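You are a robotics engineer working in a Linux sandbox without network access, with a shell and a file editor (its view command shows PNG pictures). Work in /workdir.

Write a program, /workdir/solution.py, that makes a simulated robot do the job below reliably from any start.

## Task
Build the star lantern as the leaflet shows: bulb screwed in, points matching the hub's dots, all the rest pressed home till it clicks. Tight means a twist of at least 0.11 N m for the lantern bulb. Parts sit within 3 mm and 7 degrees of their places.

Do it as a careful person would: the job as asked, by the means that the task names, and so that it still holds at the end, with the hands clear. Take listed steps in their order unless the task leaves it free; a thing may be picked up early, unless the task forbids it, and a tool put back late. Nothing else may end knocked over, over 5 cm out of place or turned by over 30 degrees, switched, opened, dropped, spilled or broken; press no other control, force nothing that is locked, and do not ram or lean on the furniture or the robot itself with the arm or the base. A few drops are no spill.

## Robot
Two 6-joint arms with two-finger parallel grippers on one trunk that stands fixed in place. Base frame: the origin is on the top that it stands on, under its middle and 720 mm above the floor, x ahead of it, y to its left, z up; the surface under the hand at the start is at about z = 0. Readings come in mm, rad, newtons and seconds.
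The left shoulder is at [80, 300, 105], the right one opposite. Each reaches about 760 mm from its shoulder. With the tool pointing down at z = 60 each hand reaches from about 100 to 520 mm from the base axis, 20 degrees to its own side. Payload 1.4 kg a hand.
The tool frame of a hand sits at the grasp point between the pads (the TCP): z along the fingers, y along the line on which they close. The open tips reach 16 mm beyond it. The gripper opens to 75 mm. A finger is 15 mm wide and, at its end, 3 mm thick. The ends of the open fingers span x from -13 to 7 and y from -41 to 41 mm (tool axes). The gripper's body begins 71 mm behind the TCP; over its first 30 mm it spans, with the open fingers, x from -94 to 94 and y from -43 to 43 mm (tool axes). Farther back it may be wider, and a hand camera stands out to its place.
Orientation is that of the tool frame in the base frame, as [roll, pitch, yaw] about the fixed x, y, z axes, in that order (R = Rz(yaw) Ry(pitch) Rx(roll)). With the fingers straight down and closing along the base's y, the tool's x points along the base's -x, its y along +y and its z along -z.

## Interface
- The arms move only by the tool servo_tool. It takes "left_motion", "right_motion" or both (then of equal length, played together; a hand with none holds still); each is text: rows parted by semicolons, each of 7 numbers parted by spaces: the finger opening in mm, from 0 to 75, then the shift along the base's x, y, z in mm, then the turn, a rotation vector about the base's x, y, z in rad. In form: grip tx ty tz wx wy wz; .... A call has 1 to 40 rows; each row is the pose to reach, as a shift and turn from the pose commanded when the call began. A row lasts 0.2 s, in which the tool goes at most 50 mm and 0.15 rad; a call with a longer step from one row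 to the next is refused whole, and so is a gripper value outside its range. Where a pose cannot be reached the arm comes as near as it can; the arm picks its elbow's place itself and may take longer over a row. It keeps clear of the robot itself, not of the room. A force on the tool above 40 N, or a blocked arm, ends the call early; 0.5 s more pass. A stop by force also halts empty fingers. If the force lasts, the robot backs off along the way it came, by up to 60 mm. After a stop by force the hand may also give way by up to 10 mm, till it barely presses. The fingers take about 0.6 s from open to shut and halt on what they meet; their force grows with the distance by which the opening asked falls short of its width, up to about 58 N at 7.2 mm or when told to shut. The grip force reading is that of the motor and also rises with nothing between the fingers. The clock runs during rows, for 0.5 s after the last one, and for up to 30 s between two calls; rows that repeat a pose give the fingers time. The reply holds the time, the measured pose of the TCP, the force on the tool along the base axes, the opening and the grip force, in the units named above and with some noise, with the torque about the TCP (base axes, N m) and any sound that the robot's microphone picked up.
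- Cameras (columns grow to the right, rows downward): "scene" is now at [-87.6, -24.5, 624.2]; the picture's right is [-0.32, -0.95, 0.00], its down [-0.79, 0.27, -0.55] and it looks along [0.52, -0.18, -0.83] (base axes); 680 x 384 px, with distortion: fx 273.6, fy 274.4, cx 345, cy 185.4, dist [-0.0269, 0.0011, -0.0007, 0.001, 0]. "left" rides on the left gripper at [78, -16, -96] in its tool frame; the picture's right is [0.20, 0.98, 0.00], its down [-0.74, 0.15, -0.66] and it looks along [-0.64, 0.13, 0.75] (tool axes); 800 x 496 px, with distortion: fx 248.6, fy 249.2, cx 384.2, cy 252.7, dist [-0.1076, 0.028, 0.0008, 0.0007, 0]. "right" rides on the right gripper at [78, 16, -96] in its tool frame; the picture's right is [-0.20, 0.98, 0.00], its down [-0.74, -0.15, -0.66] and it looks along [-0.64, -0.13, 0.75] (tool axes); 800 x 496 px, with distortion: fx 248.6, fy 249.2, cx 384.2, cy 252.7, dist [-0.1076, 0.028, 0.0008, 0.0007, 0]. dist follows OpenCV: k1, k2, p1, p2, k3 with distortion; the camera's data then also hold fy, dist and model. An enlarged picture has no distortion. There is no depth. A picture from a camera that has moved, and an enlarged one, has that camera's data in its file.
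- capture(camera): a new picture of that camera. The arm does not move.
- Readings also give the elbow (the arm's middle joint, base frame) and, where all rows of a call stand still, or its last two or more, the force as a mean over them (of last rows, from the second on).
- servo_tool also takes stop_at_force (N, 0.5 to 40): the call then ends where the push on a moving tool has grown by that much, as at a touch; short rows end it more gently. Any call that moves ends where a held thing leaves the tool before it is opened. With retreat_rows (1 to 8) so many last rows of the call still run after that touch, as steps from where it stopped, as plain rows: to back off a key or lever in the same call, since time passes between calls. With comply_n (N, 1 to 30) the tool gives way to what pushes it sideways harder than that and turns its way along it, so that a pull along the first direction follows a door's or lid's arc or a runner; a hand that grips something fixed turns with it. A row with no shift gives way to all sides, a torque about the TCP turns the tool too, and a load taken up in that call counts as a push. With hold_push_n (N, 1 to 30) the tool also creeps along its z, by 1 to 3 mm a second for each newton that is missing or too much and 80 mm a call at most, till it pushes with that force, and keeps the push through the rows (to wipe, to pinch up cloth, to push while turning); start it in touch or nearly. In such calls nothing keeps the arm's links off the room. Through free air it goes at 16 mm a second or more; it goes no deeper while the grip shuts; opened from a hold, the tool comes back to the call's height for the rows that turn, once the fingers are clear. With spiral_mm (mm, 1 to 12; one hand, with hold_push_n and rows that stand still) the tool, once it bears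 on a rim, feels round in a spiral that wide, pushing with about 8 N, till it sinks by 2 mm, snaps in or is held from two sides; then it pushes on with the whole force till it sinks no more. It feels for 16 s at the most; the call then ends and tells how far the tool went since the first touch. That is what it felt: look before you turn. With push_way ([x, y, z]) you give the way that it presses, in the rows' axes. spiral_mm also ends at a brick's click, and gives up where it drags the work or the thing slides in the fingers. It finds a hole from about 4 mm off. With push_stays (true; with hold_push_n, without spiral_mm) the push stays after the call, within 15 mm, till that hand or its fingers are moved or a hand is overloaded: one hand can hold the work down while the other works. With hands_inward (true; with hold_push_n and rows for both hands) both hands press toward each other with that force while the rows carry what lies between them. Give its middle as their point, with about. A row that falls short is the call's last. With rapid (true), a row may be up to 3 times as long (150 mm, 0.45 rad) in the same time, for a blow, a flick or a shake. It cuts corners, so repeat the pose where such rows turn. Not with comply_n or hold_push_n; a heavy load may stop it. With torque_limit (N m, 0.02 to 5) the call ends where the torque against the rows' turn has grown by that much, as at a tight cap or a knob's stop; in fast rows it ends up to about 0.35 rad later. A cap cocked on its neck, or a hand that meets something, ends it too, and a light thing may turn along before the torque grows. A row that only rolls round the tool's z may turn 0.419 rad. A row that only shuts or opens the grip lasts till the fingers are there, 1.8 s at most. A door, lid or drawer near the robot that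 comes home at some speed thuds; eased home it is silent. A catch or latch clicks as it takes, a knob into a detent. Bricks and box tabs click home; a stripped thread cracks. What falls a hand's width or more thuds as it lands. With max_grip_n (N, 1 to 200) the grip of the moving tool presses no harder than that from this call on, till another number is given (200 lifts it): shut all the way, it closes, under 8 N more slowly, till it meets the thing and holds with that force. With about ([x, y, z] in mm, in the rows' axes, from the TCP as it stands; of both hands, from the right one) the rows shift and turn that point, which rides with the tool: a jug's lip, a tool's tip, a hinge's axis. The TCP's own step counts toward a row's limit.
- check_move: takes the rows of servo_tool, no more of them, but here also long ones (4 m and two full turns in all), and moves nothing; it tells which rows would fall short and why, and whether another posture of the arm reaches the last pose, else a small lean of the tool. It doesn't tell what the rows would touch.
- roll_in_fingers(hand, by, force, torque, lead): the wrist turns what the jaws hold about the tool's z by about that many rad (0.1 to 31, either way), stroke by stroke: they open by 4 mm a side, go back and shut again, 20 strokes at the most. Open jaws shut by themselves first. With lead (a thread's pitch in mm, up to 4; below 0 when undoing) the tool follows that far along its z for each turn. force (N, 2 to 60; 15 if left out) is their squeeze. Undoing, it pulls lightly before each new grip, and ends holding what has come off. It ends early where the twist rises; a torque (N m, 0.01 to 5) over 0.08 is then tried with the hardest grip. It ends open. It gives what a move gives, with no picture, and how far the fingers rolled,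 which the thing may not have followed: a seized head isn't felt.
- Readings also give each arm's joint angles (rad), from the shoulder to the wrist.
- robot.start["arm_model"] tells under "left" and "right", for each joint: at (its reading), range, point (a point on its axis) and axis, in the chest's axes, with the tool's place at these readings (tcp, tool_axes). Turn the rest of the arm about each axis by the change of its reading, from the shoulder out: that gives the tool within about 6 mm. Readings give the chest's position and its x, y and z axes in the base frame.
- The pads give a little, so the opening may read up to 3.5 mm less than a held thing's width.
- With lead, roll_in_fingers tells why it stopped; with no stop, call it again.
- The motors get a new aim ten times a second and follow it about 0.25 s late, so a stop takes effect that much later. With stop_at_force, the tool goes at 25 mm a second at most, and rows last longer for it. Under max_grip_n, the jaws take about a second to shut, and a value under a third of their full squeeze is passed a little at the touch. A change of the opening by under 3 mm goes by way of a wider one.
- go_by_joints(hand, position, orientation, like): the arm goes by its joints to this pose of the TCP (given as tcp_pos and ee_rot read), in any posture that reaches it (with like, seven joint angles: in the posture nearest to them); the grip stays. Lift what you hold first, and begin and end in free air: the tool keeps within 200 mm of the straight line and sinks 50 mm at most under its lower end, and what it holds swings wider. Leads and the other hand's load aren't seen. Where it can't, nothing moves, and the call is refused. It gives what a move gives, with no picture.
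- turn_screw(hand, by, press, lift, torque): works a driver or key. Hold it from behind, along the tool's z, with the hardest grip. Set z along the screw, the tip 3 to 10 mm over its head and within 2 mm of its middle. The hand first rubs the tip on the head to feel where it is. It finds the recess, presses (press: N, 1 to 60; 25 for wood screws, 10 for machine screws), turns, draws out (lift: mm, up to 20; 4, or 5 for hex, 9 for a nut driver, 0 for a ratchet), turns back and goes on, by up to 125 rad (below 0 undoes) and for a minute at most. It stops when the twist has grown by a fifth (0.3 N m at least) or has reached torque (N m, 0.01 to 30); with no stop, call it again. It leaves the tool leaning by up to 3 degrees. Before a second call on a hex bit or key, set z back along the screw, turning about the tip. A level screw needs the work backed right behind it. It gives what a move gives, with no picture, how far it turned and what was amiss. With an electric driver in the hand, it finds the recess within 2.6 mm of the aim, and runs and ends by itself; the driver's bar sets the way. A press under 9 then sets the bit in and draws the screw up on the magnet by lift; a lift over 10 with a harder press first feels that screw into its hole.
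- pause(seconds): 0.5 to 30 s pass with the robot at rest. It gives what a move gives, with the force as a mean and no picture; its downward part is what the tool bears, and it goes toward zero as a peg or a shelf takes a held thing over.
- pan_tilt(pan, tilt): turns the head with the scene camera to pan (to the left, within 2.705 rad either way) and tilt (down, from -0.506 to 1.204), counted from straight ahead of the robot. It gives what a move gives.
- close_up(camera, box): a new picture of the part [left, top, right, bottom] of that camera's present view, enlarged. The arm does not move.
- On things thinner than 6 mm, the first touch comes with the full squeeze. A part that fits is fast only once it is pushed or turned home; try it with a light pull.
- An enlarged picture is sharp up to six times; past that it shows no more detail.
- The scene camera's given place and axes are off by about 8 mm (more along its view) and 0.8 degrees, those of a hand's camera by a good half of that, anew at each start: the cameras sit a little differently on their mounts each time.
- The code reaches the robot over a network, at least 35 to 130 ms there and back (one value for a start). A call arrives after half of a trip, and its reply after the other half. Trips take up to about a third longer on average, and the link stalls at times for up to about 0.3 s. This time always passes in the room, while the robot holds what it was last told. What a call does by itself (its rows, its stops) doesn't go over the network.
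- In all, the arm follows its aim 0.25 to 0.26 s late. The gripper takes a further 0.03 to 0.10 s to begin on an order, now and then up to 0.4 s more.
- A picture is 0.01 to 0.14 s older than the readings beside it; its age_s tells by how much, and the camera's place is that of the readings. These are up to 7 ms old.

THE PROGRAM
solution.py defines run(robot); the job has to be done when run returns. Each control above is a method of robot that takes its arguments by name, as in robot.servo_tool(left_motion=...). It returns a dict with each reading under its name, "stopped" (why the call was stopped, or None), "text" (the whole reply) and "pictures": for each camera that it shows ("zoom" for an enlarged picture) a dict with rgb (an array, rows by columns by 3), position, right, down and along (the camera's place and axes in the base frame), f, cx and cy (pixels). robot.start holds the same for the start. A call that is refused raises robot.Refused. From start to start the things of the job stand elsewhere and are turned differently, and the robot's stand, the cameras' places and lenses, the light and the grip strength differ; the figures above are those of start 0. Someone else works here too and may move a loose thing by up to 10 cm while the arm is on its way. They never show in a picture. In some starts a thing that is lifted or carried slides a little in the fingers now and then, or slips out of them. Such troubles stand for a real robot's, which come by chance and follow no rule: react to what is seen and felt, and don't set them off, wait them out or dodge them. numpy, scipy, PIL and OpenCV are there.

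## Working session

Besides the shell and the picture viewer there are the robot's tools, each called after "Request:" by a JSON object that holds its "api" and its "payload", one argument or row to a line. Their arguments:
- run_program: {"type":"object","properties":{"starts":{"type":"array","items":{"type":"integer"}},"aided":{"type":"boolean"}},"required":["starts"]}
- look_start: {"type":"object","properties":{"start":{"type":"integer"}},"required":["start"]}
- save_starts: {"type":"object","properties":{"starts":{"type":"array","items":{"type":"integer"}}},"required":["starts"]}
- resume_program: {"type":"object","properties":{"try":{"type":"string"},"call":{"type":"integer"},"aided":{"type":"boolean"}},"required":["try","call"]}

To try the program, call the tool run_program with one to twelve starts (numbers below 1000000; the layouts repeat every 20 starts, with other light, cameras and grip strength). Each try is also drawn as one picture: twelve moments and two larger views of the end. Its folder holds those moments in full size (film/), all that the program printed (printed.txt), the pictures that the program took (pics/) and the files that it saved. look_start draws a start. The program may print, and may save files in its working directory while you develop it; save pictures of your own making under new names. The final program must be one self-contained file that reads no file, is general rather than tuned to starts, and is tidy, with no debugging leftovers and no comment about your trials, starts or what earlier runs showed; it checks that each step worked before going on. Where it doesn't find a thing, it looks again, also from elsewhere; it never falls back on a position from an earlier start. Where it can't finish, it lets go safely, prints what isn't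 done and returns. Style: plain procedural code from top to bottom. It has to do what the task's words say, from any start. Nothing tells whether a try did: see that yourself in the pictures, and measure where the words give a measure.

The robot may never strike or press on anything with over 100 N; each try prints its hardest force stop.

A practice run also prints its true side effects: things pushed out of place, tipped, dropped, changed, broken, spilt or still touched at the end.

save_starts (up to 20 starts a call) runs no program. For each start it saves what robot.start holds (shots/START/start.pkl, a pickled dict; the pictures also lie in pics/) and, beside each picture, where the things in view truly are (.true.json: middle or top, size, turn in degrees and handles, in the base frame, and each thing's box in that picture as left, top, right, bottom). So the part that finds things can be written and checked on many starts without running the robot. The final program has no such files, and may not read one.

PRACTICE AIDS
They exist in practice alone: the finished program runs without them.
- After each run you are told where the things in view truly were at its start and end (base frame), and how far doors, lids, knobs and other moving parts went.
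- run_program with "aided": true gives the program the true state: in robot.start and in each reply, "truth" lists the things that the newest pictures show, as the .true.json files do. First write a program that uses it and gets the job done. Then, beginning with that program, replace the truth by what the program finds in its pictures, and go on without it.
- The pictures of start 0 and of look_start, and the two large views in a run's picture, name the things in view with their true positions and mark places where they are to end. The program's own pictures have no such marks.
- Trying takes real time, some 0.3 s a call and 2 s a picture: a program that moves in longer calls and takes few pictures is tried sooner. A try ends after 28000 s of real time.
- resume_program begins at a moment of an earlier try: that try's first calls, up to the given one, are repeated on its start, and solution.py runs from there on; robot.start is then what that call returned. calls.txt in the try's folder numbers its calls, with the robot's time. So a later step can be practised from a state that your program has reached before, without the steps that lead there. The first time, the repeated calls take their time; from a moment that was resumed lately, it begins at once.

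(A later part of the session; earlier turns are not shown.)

```bash
cd /workdir/dev; wc -l *.py; cat b_kit.py
```

```text
     7 _t.py
   144 a_geo.py
    34 ana_fric.py
   154 b_kit.py
    14 build.py
   190 c_vis.py
   309 d_arm.py
    59 dbg.py
    21 e1.py
     7 e10.py
    44 e2.py
    28 e3.py
    22 e4.py
    17 e5.py
    49 e6.py
    13 e7.py
    24 e8.py
    26 e9.py
   249 e_find.py
     4 edit.py
   347 f_plan.py
    20 fit_arm.py
    23 fit_fing.py
     9 fit_hub.py
    19 fit_parts.py
   380 g2_mount.py
   389 g_skills.py
   128 h_main.py
    88 hooks.py
    15 lv.py
    11 m.py
    10 mont.py
    16 ov.py
    25 sf.py
    56 shapes.py
    14 t1.py
    23 t_bal.py
    35 t_bal2.py
    35 t_cov.py
    36 t_err.py
    49 t_err2.py
    22 t_find.py
    23 t_fing.py
    24 t_light.py
    10 t_maps.py
    16 t_move.py
    27 t_ortho.py
    35 t_plan.py
    15 t_seat.py
    32 t_shape.py
    18 t_tas.py
    22 t_tas2.py
    18 t_x.py
     7 truth.py
     6 x1.py
    28 x2.py
    42 x3.py
   111 x4.py
    40 xl.py
    60 xlib.py
  3699 total
from a_geo import *
# ---------------------------------------------------------------- the kit
# The hub's frame lies under its middle on the board, x toward the red side. A point's frame lies under the middle of
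# its broad end, x toward its tip. A tassel's and the loop's lie under the square hole, x away from the star.

BOARD_TOP, BOARD_GREY = 9.0, np.array([69.0, 64.0, 61.0])
FAR_WALL, SIDE_WALL = 372.0, 640.0
LEAFLET, SHIRT = (174.0, -524.0, -98.0), (178.0, -30.0, 175.0)  # behind the board: near edge, right end, left end
SIDE_COLOURS = (RED, GOLD, GREEN, GREEN, GOLD)


def hub_mesh():
    corners = np.radians(36 + 72 * np.arange(5))
    pieces = [prism(61.8 * np.c_[np.cos(corners), np.sin(corners)], 0.7, 5, WHITE),
              lathe([(32, 5), (32, 19.6), (29, 19.6), (29, 5)], WHITE, n=32),
              lathe([(7, 5), (7, 18.3), (5.7, 18.3), (5.7, 5)], METAL, n=16)]
    for s in (-1, 1):
        pieces.append(lathe([(8.7, 5), (8.7, 14.9), (6.3, 14.9), (6.3, 5)], WHITE, n=20, at=shift(y=18.5 * s)))
        for k, colour in enumerate(SIDE_COLOURS):
            pieces.append(moved(disc(45, 22.5 * s, 5.3, 3.55, colour, WHITE), spin("z", 72 * k)))
            pieces.append(lathe([(3, 5), (3, 11.9), (2, 12.8), (0, 12.8)], WHITE, [2], 10, spin("z", 72 * k) @ shift(41.5, 8 * s)))
    return join(*pieces)


def point_mesh(colour):
    rim = np.array([[0, -27], [13.5, -27], [73.7, -4.9], [73.7, 4.9], [13.5, 27], [0, 27]], float)
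    trim = level(rim + 0.36 * np.array([[-1, -1], [0, -1], [1, -1], [1, 1], [0, 1], [-1, 1]]), 15.75)
    apex, ridge = [14, 0, 25.2], [54, 0, 16]
    roof = loft(np.linspace(level(np.array([rim[0], rim[1], ridge[:2], rim[4], rim[5]]), 15.6), np.tile([14, 0, 24.7], (5, 1)), 5), colour)
    roof["crease"][:] = False
    pieces = [prism(rim, 0.1, 15.6, colour, [1]), prism(oblong(-17.5, 0, 16.15), 5.3, 10.85, colour), roof]
    pieces += [disc(-9.4, y, 10.85, 3.3, DARK, colour) for y in (-8, 8)]
    pieces += [wire(trim[k], trim[k - 1], 1, GOLD) for k in range(6)]
    pieces += [wire(trim[k], apex, 1, GOLD) for k in (0, 1, 4, 5)] + [wire(apex, ridge, 1, GOLD)]
    if colour != GOLD:
        pieces.append(loft([level(oblong(64 - half, 64 + half, half), z) for half, z in ((2.5, 15.6), (2.5, 20.6), (1.6, 21.6), (0, 21.6))],
                           GOLD, [2]))
    return join(*pieces)


def eye_mesh():
    outer, inner = oblong(-6.85, 6.85, 6.85), oblong(-2.8, 2.8, 2.8)
    between = (outer + inner) / 2
    return loft([level(between, 0.4), level(outer, 0.4), level(outer, 9.5), level(inner, 9.5), level(inner, 0.4),
                 level(between, 0.4)], GOLD)


TASSEL_AXIS = shift(z=-4.3) @ spin("y", 90)
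TASSEL_ROLL = 62.0  # at which a lying tassel comes to rest on a corner of its eye


def tassel_mesh():
    body = [(0, 14), (4, 14), (6.9, 16), (6.9, 23.3), (6.2, 23.3), (6.2, 26.8), (6, 26.8), (9.8, 37.9), (12.4, 65), (0, 65)]
    return join(eye_mesh(), prism(oblong(6.85, 17.8, 1.85), 1.2, 4.2, GOLD, []),
                lathe(body, [PINK] * 3 + [GOLD] * 3 + [PINK] * 3, [3, 6, 8], 16, TASSEL_AXIS))


def loop_mesh():
    hoop = [(10, 0.8), (12.1, 0.8), (12.1, 3.7), (8.4, 3.7), (8.4, 0.8), (10, 0.8)]
    return join(eye_mesh(), lathe(hoop, GOLD, at=shift(17.5)))


def finger_mesh(gap):
    """Both fingers in the tool's frame, up to where they meet the gripper's body."""
    pieces = []
    for s in (1, -1):
        rings = []
        for z, back, front, thick, inset in ((-58, -75, 8.5, 27, 3), (-40, -51, 8.4, 16.9, 1.6), (-12, -26.5, 7.6, 6.3, 0),
                                             (15, -6.2, 7, 2.2, 0), (16, -4.2, 5, 1.9, 0)):
            section = (np.array([[back, inset], [front, inset], [front, thick], [back, inset + 1.5]]) + [0, gap / 2 + 0.2]) * [1, s]
            rings.append(level(section[::s], z))
        pieces.append(loft(rings + [np.tile(rings[-1].mean(0), (4, 1))], DARK))
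        pieces[-1]["crease"][:] = False
    return join(*pieces)


def board_mesh():
    """The board with the pins round the hub, its cups and its posts, in the hub's frame."""
    pieces = [prism(oblong(-158, 162, 380), -BOARD_TOP, 0, DARK)]
    for k in range(5):
        pieces += [lathe([(3.1, 0), (3.1, 4.8), (0, 4.8)], WOOD, n=8, at=spin("z", 72 * k) @ shift(53.5, y)) for y in (-32, 32)]
    pieces += [lathe([(10, 0), (10, high), (0, high)], WOOD, n=12, at=shift(110, y)) for y, high in ((-190, 12), (-255, 8), (-320, 8))]
    pieces += [moved(prism(oblong(-6, 6, 6), 0, 19, WOOD), shift(-70, y)) for y in (-200, -265)]
    pieces.append(moved(prism(oblong(-17, 17, 6), 0, 15, WOOD), shift(-107, -330)))
    return join(*pieces)


def leaflet_mesh():
    near, right, left = LEAFLET
    ys = np.linspace(left, right, 9)
    section = np.c_[np.repeat([0, 2], len(ys)), np.r_[ys, ys[::-1]]]
    return loft([level(section + [near + 0.36 * z, 0], z) for z in np.linspace(25, 266, 7)], WHITE)


HUB, BOARD, LEAFLET_SHEET = hub_mesh(), board_mesh(), leaflet_mesh()
MESH = {
    "hub": HUB,
    "bulb": lathe([(0, 0), (2.9, 0), (5, 1.7), (5, 10), (6, 10), (9, 11.8), (9, 25.9), (7.5, 31), (4, 34), (0, 34)],
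                  [METAL] * 3 + [WHITE] * 6, [3, 8]),
    "battery": lathe([(0, 0), (5.5, 0), (6, 0.6), (6, 19.6), (6, 27.65), (5.5, 28.3), (2.2, 28.3), (2.2, 29.5), (0, 29.5)],
                     [BLUE] * 3 + [METAL] * 5, [3, 4, 5]),
    "red point": point_mesh(RED),
    "yellow point": point_mesh(GOLD),
    "green point": point_mesh(GREEN),
    "ring": lathe([(40, 0.6), (49.2, 0.6), (49.2, 2.4), (35.6, 2.4), (35.6, 19.4), (32.2, 19.4), (32.2, 0.6), (40, 0.6)],
                  GOLD, [2, 4, 5], 32),
    "dome": join(lathe([(0, 0), (39, 0), (39, 27.2), (36.9, 33.6), (27, 40), (16, 44), (0, 45)], WHITE, [], 32),
                 lathe([(8.7, 43), (8.7, 55.4), (4.7, 59.5), (0, 59.5)], RED, [], 16)),
    "tassel": tassel_mesh(),
    "loop": loop_mesh(),
}
# For fitting edges; those of the bulb's glass are often in deep shade.
EDGES = dict(MESH, bulb=dict(MESH["bulb"], colour=np.full(len(MESH["bulb"]["colour"]), METAL)))
MIDDLE = {kind: (mesh["points"].min(0) + mesh["points"].max(0)) / 2 for kind, mesh in MESH.items()}
RADIUS = {kind: np.linalg.norm(mesh["points"] - MIDDLE[kind], axis=1).max() for kind, mesh in MESH.items()}
ROUND = ("bulb", "battery", "ring", "dome")


def point_seat(side):
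    return spin("z", 72 * side) @ shift(50.8)


# The leaflet's steps in their order, each with its seat in the hub's frame.
STEPS = [("bulb", shift(z=10.5)), ("battery", shift(0, -18.5, 5)), ("battery", shift(0, 18.5, 5)),
         ("red point", point_seat(0)), ("yellow point", point_seat(1)), ("yellow point", point_seat(4)),
         ("green point", point_seat(2)), ("green point", point_seat(3)), ("ring", shift(z=13)), ("dome", shift(z=16.3)),
         ("tassel", point_seat(2) @ shift(64, 0, 16)), ("tassel", point_seat(3) @ shift(64, 0, 16)),
         ("loop", point_seat(0) @ shift(64, 0, 16))]


def resting(kind, attitude):
    """The pose of a part that lies so turned on the level z = 0, with its middle over the origin."""
    x, y, _ = apply(attitude, MIDDLE[kind])
    return shift(-x, -y, -apply(attitude, MESH[kind]["points"])[:, 2].min()) @ attitude


def rolled(roll):
    """The attitude of a lying tassel."""
    return spin("y", -5) @ spin("x", roll)


def roll_of(pose):
    return math.degrees(math.atan2(pose[2, 1], pose[2, 2]))


def ways_to_lie(kind):
    """The poses in which a part may be found: for each attitude a list of them, every 20 degrees round."""
    attitudes = [np.eye(4)]
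    if kind == "tassel":
        attitudes = [rolled(roll) for roll in (0, 70, -70, 180)] + [spin("y", 90)]
    elif kind in ("bulb", "battery"):
        attitudes.append(spin("y", 90))
    return [[resting(kind, spin("z", yaw) @ attitude) for yaw in (range(0, 360, 20) if kind not in ROUND or attitude[2, 2] < 0.5 else [0])]
            for attitude in attitudes]
```

```bash
cd /workdir/dev; cat f_plan.py
```

```text
from e_find import *
# ---------------------------------------------------------------- grasps

def finger_back(z):
    return np.interp(z, [-71, -58, -40, -12, 16], [-88, -75, -51, -26.5, -5])


def fan(kind, centre, width, depth, floor, pitches, steepest, axes=np.eye(4), leans=(), cost=0.0, slack=8, aside=0.0, axis=None):
    """Grasps that close on one pair of faces, or across a round axis, pitched about the closing line. The tips pass the
    centre by depth. Those pitched by steepest at most may mount the part, and keep above floor. Grasps with the same
    key hold the part alike; the part follows a lean, and the shift aside, as the pads close. They open by slack a side."""
    grasps = []
    for side in (0,) if kind in ROUND else (0, 180):
        for pitch in pitches:
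            hold = shift(*centre) @ axes @ spin("z", side) @ spin("y", pitch) @ DOWN @ shift(-1, 0, depth - 16)
            final = abs(pitch) <= steepest
            if final:
                hold = shift(z=max(0.0, floor - apply(hold, [[-5, 0, 16], [7, 0, 16]])[:, 2].min())) @ hold
            x, y, z = apply(inv(hold), MESH[kind]["points"]).T
            if ((abs(y) - width / 2 > 1.5) & (abs(y) - width / 2 < slack + 6) & (z < 15.7) & (x < 8) & (x > finger_back(z))).any():
                continue
            for pose in [spin("z", turn) @ hold for turn in (range(0, 360, 15) if kind in ROUND else [0])]:
                for lean in (0, *leans, *(-lean for lean in leans)):
                    grasps.append(dict(key=(width, round(math.degrees(turn_of(axes).sum())), side, pitch), hold=pose, width=width,
                                       final=final, lean=lean, slack=slack, axis=UP if kind in ROUND else axis,
                                       tool=shift(aside) @ turned(pose, axes[:3, 0] * math.radians(lean), centre),
                                       centre=apply(inv(pose), centre), cost=cost + (lean / 8) ** 2))
    return grasps


def eye_grasps(kind, pitches, cost):
    """Grasps on the square eye with one finger over its stem. Their pitch rolls the part about its length."""
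    return [grasp for pitch in pitches
            for grasp in fan(kind, (0, 0, 5), 13.7, 0.7 - abs(pitch) / 28, 0, [pitch], 36, spin("z", 90), cost=cost, slack=5, aside=-2)]


def skirt_grasps():
    """Grasps round the tassel's skirt, which serve to move and to roll it."""
    return [grasp for roll in range(-165, 181, 15)
            for grasp in fan("tassel", (48, 0, -4.3), 22.4, 3.5, 0, (0, -25, 25, -50, 50), -1, spin("x", roll), axis=np.eye(3)[0])]


def point_grasps(kind):
    """Grasps across the broad end; the steepest ones, which fetch a point from afar, hold it by its front corners."""
    return (fan(kind, (5.5, 0, 10), 54, 4.5, 5.5, (0, -12, 12, -24, 24, -33, 33, -40, 40), 25, leans=(6, 12)) +
            fan(kind, (11.5, 0, 11), 54, 4.5, 0, (-38, -43, -46), -1, leans=(6, 12), cost=2))


GRASPS = {kind: point_grasps(kind) for kind in ("red point", "yellow point", "green point")}
GRASPS["bulb"] = fan("bulb", (0, 0, 21), 18, 5, 14, (0, -15, 15, -30, 30, -50, 50, -90, 90, -70, 70), 50)
GRASPS["battery"] = fan("battery", (0, 0, 22), 12, 4, 16, (0, -15, 15, -30, 30, -50, 50, -90, 90, -70, 70), 50)
GRASPS["ring"] = fan("ring", (0, 0, 13), 71.2, 6, 6, (0, -15, 15, -30, 30), 30)
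GRASPS["dome"] = fan("dome", (0, 0, 51.5), 17.4, 4.5, 47, (0, -15, 15, -30, 30), 30)
GRASPS["loop"] = (fan("loop", (-1.5, 0, 6.5), 13.7, 2.5, 3.8, (0, -15, 15, -30, 30), 30, leans=(8,)) +
                  eye_grasps("loop", (0, -15, 15, -30, 30), 12))
GRASPS["tassel"] = (fan("tassel", (0, 0, 6.5), 13.7, 2.5, 3.4, range(-36, 37, 12), 36, leans=(8, 16)) +
                    eye_grasps("tassel", range(-54, 55, 9), 4) + skirt_grasps())
TOOLS = {kind: np.array([grasp["tool"] for grasp in grasps]) for kind, grasps in GRASPS.items()}

# Pushes with shut fingers, for a point that lies where it can't be gripped: the face (x into it), the length of the push,
# and how the point is likely to move. Those near the tip swing it round its broad end.
PUSHES = [(face, length, shift(*face[:3, 0] * length)) for length in (40, 80)
          for face in (shift(-17.5, 0, 6), shift(73.7, 0, 7) @ spin("z", 180), *(shift(33, -20 * s, 7) @ spin("z", 110 * s) for s in (-1, 1)))]
PUSHES += [(shift(58, -11 * s, 7) @ spin("z", 122 * s), 45, shift(8, 3 * s) @ spin("z", 40 * s) @ shift(-8)) for s in (-1, 1)]
PUSHERS = np.array([shift(-14) @ spin("z", yaw) @ spin("y", pitch) @ spin("x", lean) @ DOWN @ shift(-1, 0, -16)
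                    for yaw in range(0, 360, 30) for pitch in (0, -20, 20, -33, 33, -42, 42) for lean in (0, -15, 15, -30, 30)])

# ---------------------------------------------------------------- room to move

CELL, CORNER, TALL = 2.0, np.array([-400.0, -1000.0]), 2000.0
FOLDED = np.array([0.0, -0.25, 1.75, 1.35, math.pi / 2, 0.0])
GIRTH = np.array([[58 * math.cos(a), 58 * math.sin(a), 0] for a in np.arange(8) * math.pi / 4] + [[0, 0, -58]])
LANTERN = join(*(moved(MESH[kind], seat) for kind, seat in STEPS))


@functools.lru_cache(maxsize=None)
def gripper_points(hand, width, opening, margin):
    """Points on the gripper, grown by a margin, and in the space that its fingers sweep between two openings."""
    def span(a, b, step):
        return np.linspace(a, b, 2 + int((b - a) / step))

    points = []
    for z in (16, 11, 5, -3, -12, -22, -33, -45, -58):
        more = margin + 0.04 * (16 - z)
        thick = np.interp(z, [-58, -40, -12, 16], [27, 16.9, 6.3, 2.2])
        points += [(x, s * y, z) for x in span(finger_back(z) - more, 7 + more, 9) for s in (-1, 1)
                   for y in span(width / 2 + 1, opening / 2 + thick + more, 9)]
    more = margin + 1
    side = max(43, opening / 2 + 27) + more
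    points += [(x, y, z) for x in span(-94 - more, 10 + more, 15) for y in span(-side, side, 15) for z in (-71 + more, -105)]
    points += [(x, y, -57 + more) for x in span(-96 - more, -76, 10) for y in span(-side, side, 10)]
    points += [(x, 16 * MIRROR[hand] + y, z) for x, z in ((35, -90), (62, -100), (78, -93), (94 + more, -82 + more), (112 + more, -100), (80, -135))
               for y in (-25 - more, 0, 25 + more)]
    points += [(-44 + 45 * math.cos(a), 45 * math.sin(a), z) for a in np.arange(8) * math.pi / 4 for z in (-130, -200)]
    return np.array(points)


def arm_points(hand, q):
    """Points round the elbow, the forearm and the wrist."""
    bends = np.array([q[1], q[1] + q[2] - ELBOW_BEND, q[1] + q[2] + q[3]])
    links = np.array([UPPER_ARM, FOREARM, WRIST_LINK])
    elbow, forearm_end, wrist = np.c_[20 + np.cumsum(links * np.sin(bends)), np.zeros(3), np.cumsum(links * np.cos(bends))]
    chain = np.array([elbow, (elbow + forearm_end) / 2, forearm_end, wrist])
    return apply(shift(*shoulder(hand)) @ spin("z", math.degrees(q[0])), (chain[:, None] + GIRTH).reshape(-1, 3))


def height_map(job, hand, but=None, more=()):
    """The height of whatever a hand has to keep above, cell by cell."""
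    H = hub_pose(job["cal"])
    patches = []
    for mesh, U in placed_meshes(job, but) + [(BOARD, H), *more]:
        corners = apply(U, mesh["points"])[mesh["quads"]]
        patches += zip(corners[:, :, 2].max(1), corners)

    def block(x0, x1, y0, y1, top, T=H):
        patches.append((top, apply(T, [[x0, y0, 0], [x1, y0, 0], [x1, y1, 0], [x0, y1, 0]])))

    def column(T, r, top):
        patches.append((top, apply(T, [[r * math.cos(a), r * math.sin(a), 0] for a in np.arange(12) * math.pi / 6])))

    for k in range(20):
        block(LEAFLET[0] + 4.8 * k, FAR_WALL, *LEAFLET[1:], 13.3 * (k + 1))
    for inset, top in ((0, 25), (25, 50), (50, 75)):
        block(SHIRT[0] + inset, FAR_WALL, SHIRT[1] + inset / 2, SHIRT[2] - inset / 2, top)
    block(FAR_WALL, 1500, -1500, 1500, TALL)
    block(-1500, 1500, -1500, -SIDE_WALL, TALL)
    block(-1500, 1500, SIDE_WALL + 100, 1500, TALL)
    column(shift(5), 66, 40)
    column(shift(-5), 50, TALL)
    for arm in HANDS:
        at = shift(*shoulder(arm))
        block(-36, 36, -101, 101, 6, at)
        column(at, 45, 150)
        if arm != hand and "parking" in job[arm]:
            block(-110, 300, -85, 85, TALL, at @ spin("z", math.degrees(job[arm]["parking"][0])))
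    heights = np.zeros((1000, 700), np.float32)
    for top, corners in sorted(patches, key=lambda patch: patch[0]):
        cv2.fillConvexPoly(heights, np.round((corners[:, :2] - CORNER) / CELL * 8).astype(np.int32), float(top), shift=3)
    return heights


def clearance(heights, points):
    column, row = np.clip(np.round((points[:, :2] - CORNER) / CELL).astype(int), 0, [699, 999]).T
    return float((points[:, 2] - heights[row, column]).min())


def off_upper_arm(hand, q, points):
    """The least distance of points from the arm's own upper link."""
    out = np.array([math.cos(q[0]), math.sin(q[0]), 0])
    along = out * math.sin(q[1]) + [0, 0, math.cos(q[1])]
    relative = points - shoulder(hand) - 20 * out
    return float(np.linalg.norm(relative - np.clip(relative @ along, 0, UPPER_ARM)[:, None] * along, axis=1).min())


def reach_costs(job, hand, poses, widths):
    """How awkward it is for an arm to bring its fingers to each pose, round things of these widths (without end where
    it can't), and the poses, raised a little where the tips would touch the ground."""
    lean = np.degrees(np.arccos(np.clip(-poses[:, 2, 2], -1, 1)))
    tips = np.stack([poses[:, :3] @ [x, 0, 16, 1] + s * (widths[:, None] / 2 + 5) * poses[:, :3, 1] for x in (-5, 7) for s in (-1, 1)])
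    lift = np.maximum(0.0, 1.5 - (tips[..., 2] - ground_at(job, tips)).min(0))
    poses = poses.copy()
    poses[:, 2, 3] += lift
    room = np.minimum(*(joint_room(true_joints(hand, shift(z=z) @ poses, job["cal"])) + z / 1000 for z in (0, 30)))
    costs = 4 * np.maximum(0.0, 1 - room / 0.3) + 4 * np.maximum(0.0, 1 - room / 0.12) + 0.5 * lift ** 2 + lean / 30 + (lean / 30) ** 2
    off_base = np.linalg.norm(poses[:, :3] @ [-30, 0, -63, 1] - shoulder(hand) + 42 * np.array([1, 0, 1]), axis=1) - 177
    costs += 10 * np.maximum(0.0, 1 - off_base / 25) ** 2
    for arm, U in job["failures"]:
        costs += 5 * (arm == hand) * (np.linalg.norm((U - poses)[:, :3] * [40, 40, 40, 1], axis=(1, 2)) < 25)
    return np.where((lean < 75) & (lift < np.where(widths > 20, 5.5, 4)) & (room > 0.05) & (off_base > -8), costs, np.inf), poses


def room_cost(job, hand, T, grasp, heights):
    """What it costs that the gripper is hemmed in at T, and how wide it may open there."""
    q = true_joints(hand, T, job["cal"])
    if clearance(heights, arm_points(hand, q)) > 0:
        for cost, slack, margin in ((0, 8, 5), (1.5, 5, 2.5), (4, 3, 1)):
            opening = min(75.0, grasp["width"] + 2 * min(slack, grasp["slack"]))
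            points = apply(T, gripper_points(hand, grasp["width"], opening, margin))
            if clearance(heights, points) > 0 and off_upper_arm(hand, q, points) > 36:
                return cost, opening
    return math.inf, None


def best_grasps(job, kind, pose, maps, usable=None):
    """For each hand that has a height map and each way to hold the part at this pose: the cheapest usable grasp."""
    table = {}
    grasps = GRASPS[kind]
    own = np.array([grasp["cost"] if usable is None or usable(grasp) else math.inf for grasp in grasps])
    for hand in maps:
        costs, goals = reach_costs(job, hand, pose @ TOOLS[kind], np.array([grasp["width"] for grasp in grasps]))
        costs += own
        for i in np.argsort(costs)[:np.isfinite(costs).sum()]:
            key = hand, grasps[i]["key"]
            best = table[key]["cost"] if key in table else math.inf
            if costs[i] < best:
                more, opening = room_cost(job, hand, goals[i], grasps[i], maps[hand])
                if costs[i] + more < best:
                    table[key] = dict(grasps[i], hand=hand, cost=costs[i] + more, goal=goals[i], opening=opening, part=pose)
    return table


def resting_places(job, part):
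    """Poses on free, flat spots beside the lantern in which a part may be taken anew, each with the poses in which it
    may be put down to come to rest so."""
    kind = part["kind"]
    heights = np.minimum(*(height_map(job, hand, part, [(LANTERN, hub_pose(job["cal"]))]) for hand in HANDS))
    free = []
    reach = int((min(RADIUS[kind], 45) + 18) / CELL)
    for x in range(170, 540, 20):
        for y in range(-500, 501, 20):
            column, row = ((np.array([x, y]) - CORNER) / CELL).astype(int)
            patch = heights[row - reach:row + reach, column - reach:column + reach]
            if np.ptp(patch) < 1 and patch.max() < 10 and math.dist((x, abs(y)), shoulder("left")[:2]) > 180:
                free.append((x, y, float(patch.max())))
    spots = []
    for wish in ((300, 0), (200, 0), (400, 0), (300, -130), (300, 130), (380, -300), (380, 300), (480, -150), (480, 150), (330, -480)):
        left = [spot for spot in free if all(math.dist(spot, other) > 50 for other in spots)]
        spots += [min(left, key=lambda spot: math.dist(spot[:2], wish))] if left else []
    attitudes = [] if kind == "bulb" else [[np.eye(4)]]
    if kind in ("bulb", "battery") and part["pose"][2, 2] < 0.5:
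        attitudes.append([spin("y", 90)])
    if kind == "tassel":
        rolls = (TASSEL_ROLL, 22, 115) if abs(roll_of(part["pose"])) > 115 else (TASSEL_ROLL, 22)
        attitudes = [[rolled(s * roll) for roll in rolls] for s in (-1, 1)]
    places = [[shift(*spot) @ spin("z", yaw) @ resting(kind, attitude) for attitude in group] for spot in spots for group in attitudes
              for yaw in ([0] if kind in ROUND and group[0][2, 2] > 0.5 else range(0, 360, 30))]
    return [poses for poses in places if norm((poses[0] - part["pose"])[:3, 3]) > 30 or norm(turn_of(poses[0] @ inv(part["pose"]))) > 0.45]


def plan(job, part, seat, aside=False):
    """The next grasp on a loose part, and where to take the part: to its seat or, if no one grasp serves for both or it
    is only to be put aside, to a resting place on the way. None if there is no way."""
    kind = part["kind"]
    maps = {hand: height_map(job, hand, part) for hand in HANDS}
    picks = best_grasps(job, kind, settled(job, part), maps)
    puts = best_grasps(job, kind, hub_pose(job["cal"]) @ seat, maps, lambda grasp: grasp["final"] and not grasp["lean"])
    direct = {key: (put["cost"], put, True) for key, put in puts.items()}
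    by_rest = {}

    def cheapest(table, *onwards):
        return min(((table[key]["cost"] + onward[key][0], key, onward[key]) for onward in onwards for key in table if key in onward),
                   default=(math.inf, None, None), key=lambda way: way[0])

    if picks and (aside or cheapest(picks, direct)[0] > 8):
        places = [[best_grasps(job, kind, pose, maps) for pose in poses] for poses in resting_places(job, part)]
        for tables in places * 3:
            rest = min(cheapest(tables[0], direct, by_rest)[0], 100 if aside else math.inf) + 5
            for key, put in (entry for table in tables for entry in table.items()):
                if not put["lean"] and put["cost"] + rest < by_rest.get(key, [math.inf])[0]:
                    by_rest[key] = put["cost"] + rest, put, False
    cost, key, onward = cheapest(picks, by_rest, {} if aside else direct)
    return key and dict(cost=cost, part=part, pick=picks[key], put=onward[1], mounts=onward[2])


def plan_push(job, part):
    """The push after which a point is easiest to grip: the hand, the tool's first pose in the point's frame and its way.
    None if no push is worth it."""
    kind, pose = part["kind"], settled(job, part)
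    maps = {hand: height_map(job, hand, part) for hand in HANDS}
    shut = dict(width=0, slack=0)

    def grip_cost(pose):
        return min((grasp["cost"] for grasp in best_grasps(job, kind, pose, maps).values()), default=math.inf)

    def highest_under(pose):
        points = apply(pose, MESH[kind]["points"] * [1.1, 1.1, 1]) * [1, 1, 0]
        return min(-clearance(heights, points) for heights in maps.values())

    least, best = grip_cost(pose) - 8, None
    for face, length, motion in PUSHES if least > 5 else ():
        way = unit((pose @ face)[:3, 0] * [1, 1, 0]) * (length + 14)
        stages = [pose @ frame(motion[:3, 3] * k, turn_of(motion) * k) for k in (0.25, 0.5, 0.75, 1)]
        if max(map(highest_under, stages)) > min(highest_under(pose), BOARD_TOP) + 2:
            continue
        then = grip_cost(settled(job, dict(part, pose=stages[-1]))) + length / 40
        for hand in HANDS if then < least else ():
            tools = [shift(*way * k) @ pose @ face @ PUSHERS for k in (0, 0.33, 0.67, 1)]
            costs = np.max([reach_costs(job, hand, poses, np.zeros(len(PUSHERS)))[0] for poses in tools], 0)
            costs += then + 4 * (1 - np.abs(PUSHERS[:, 0, 1]))
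            rooms = [height_map(job, hand)] + [maps[hand]] * 3
            for i in np.argsort(costs)[:(costs < least).sum()]:
                cost = costs[i] + max(room_cost(job, hand, poses[i], shut, heights)[0] for poses, heights in zip(tools, rooms))
                if cost < least:
                    least, best = cost, (hand, face @ PUSHERS[i], way)
    dbg_note("PUSH", kind, round(least, 1), best and (best[0], best[1][:3, 3].round(), best[1][2, :3].round(2), best[2].round()))
    return best


def in_the_way(job, part, kind, seat):
    """Whether a loose part lies so near a seat that it would hinder the work there or be shut in."""
    footprint = np.ones((500, 500), np.uint8)
    for corners in apply(seat, MESH[kind]["points"])[MESH[kind]["quads"]]:
        cv2.fillConvexPoly(footprint, np.round(corners[:, :2] + 250).astype(np.int32), 0)
    points = apply(inv(hub_pose(job["cal"])) @ part["pose"], MESH[part["kind"]]["points"])
    column, row = np.clip(np.round(points[:, :2] + 250).astype(int), 0, 499).T
    return cv2.distanceTransform(footprint, cv2.DIST_L2, 3)[row, column].min() < 10


def raised(job, hand, T, height):
    """T lifted by as much of the height as the arm can reach."""
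    for lift in np.linspace(height, 0, 8):
        if joint_room(true_joints(hand, shift(z=lift) @ T, job["cal"])) > 0.03:
            break
    return shift(z=lift) @ T


def route(job, hand, goal, heights, load=np.zeros((0, 3))):
    """Joint angles along a free way to the goal (joint angles): straight, or higher up, or by the folded posture."""
    cal, start = job["cal"], joints(job, hand)
    opening = 5.0 * math.ceil(max(gap(job, hand), job[hand]["grip"]) / 5)

    def above(q, height):
        T = true_tool(hand, q, cal)
        top = raised(job, hand, T, max(0.0, height - T[2, 3]))[2, 3] - T[2, 3]
        return [q] + [true_joints(hand, shift(z=z) @ T, cal) for z in np.linspace(0, top, 5)[1:] if top > 1]

    def off_trunk(q):
        return np.r_[MIRROR[hand] * min(MIRROR[hand] * q[0], 0.8), q[1:]]

    def worst(path, margin):
        points = np.vstack([gripper_points(hand, opening, opening, margin), load])
        fine = np.vstack([np.linspace(a, b, 2 + int(np.abs(b - a).max() / 0.05)) for a, b in zip(path, path[1:])])
        return min(clearance(heights, np.vstack([apply(true_tool(hand, q, cal), points), arm_points(hand, q)])) for q in fine)

    for margin, least in ((10, -1), (1, min(0.0, worst([start, start], 1)) - 1)):
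        ways = []
        for height, detour in ((0, 0), (90, 0), (115, 0), (145, 0), (115, 1), (145, 1), (115, 2), (145, 2), (180, 0), (180, 2)):
            up, down = above(start, height), above(goal, height)[::-1]
            a, b = off_trunk(up[-1]), off_trunk(down[0])
            between = [[], [a, b], [a, np.r_[a[0], FOLDED[1:5], a[5]], np.r_[b[0], FOLDED[1:5], b[5]], b]][detour]
            ways.append((worst([up[-1], *between, down[0]], margin) + 0.1 * detour, up[1:] + between + down))
            if ways[-1][0] > 12:
                break
        room, path = max(ways, key=lambda way: way[0])
        if room > least:
            return path
    return None


def choose_parking(job, hand):
    """The folded posture, swung as far outward as the room allows."""
    heights = height_map(job, hand)
    for swing in np.arange(1.2, -0.5, -0.1):
        q = FOLDED + [-MIRROR[hand] * swing, 0, 0, 0, 0, 0]
        if clearance(heights, apply(tool_at(hand, q), gripper_points(hand, 75, 75, 40))) > 0:
            break
    return q
```

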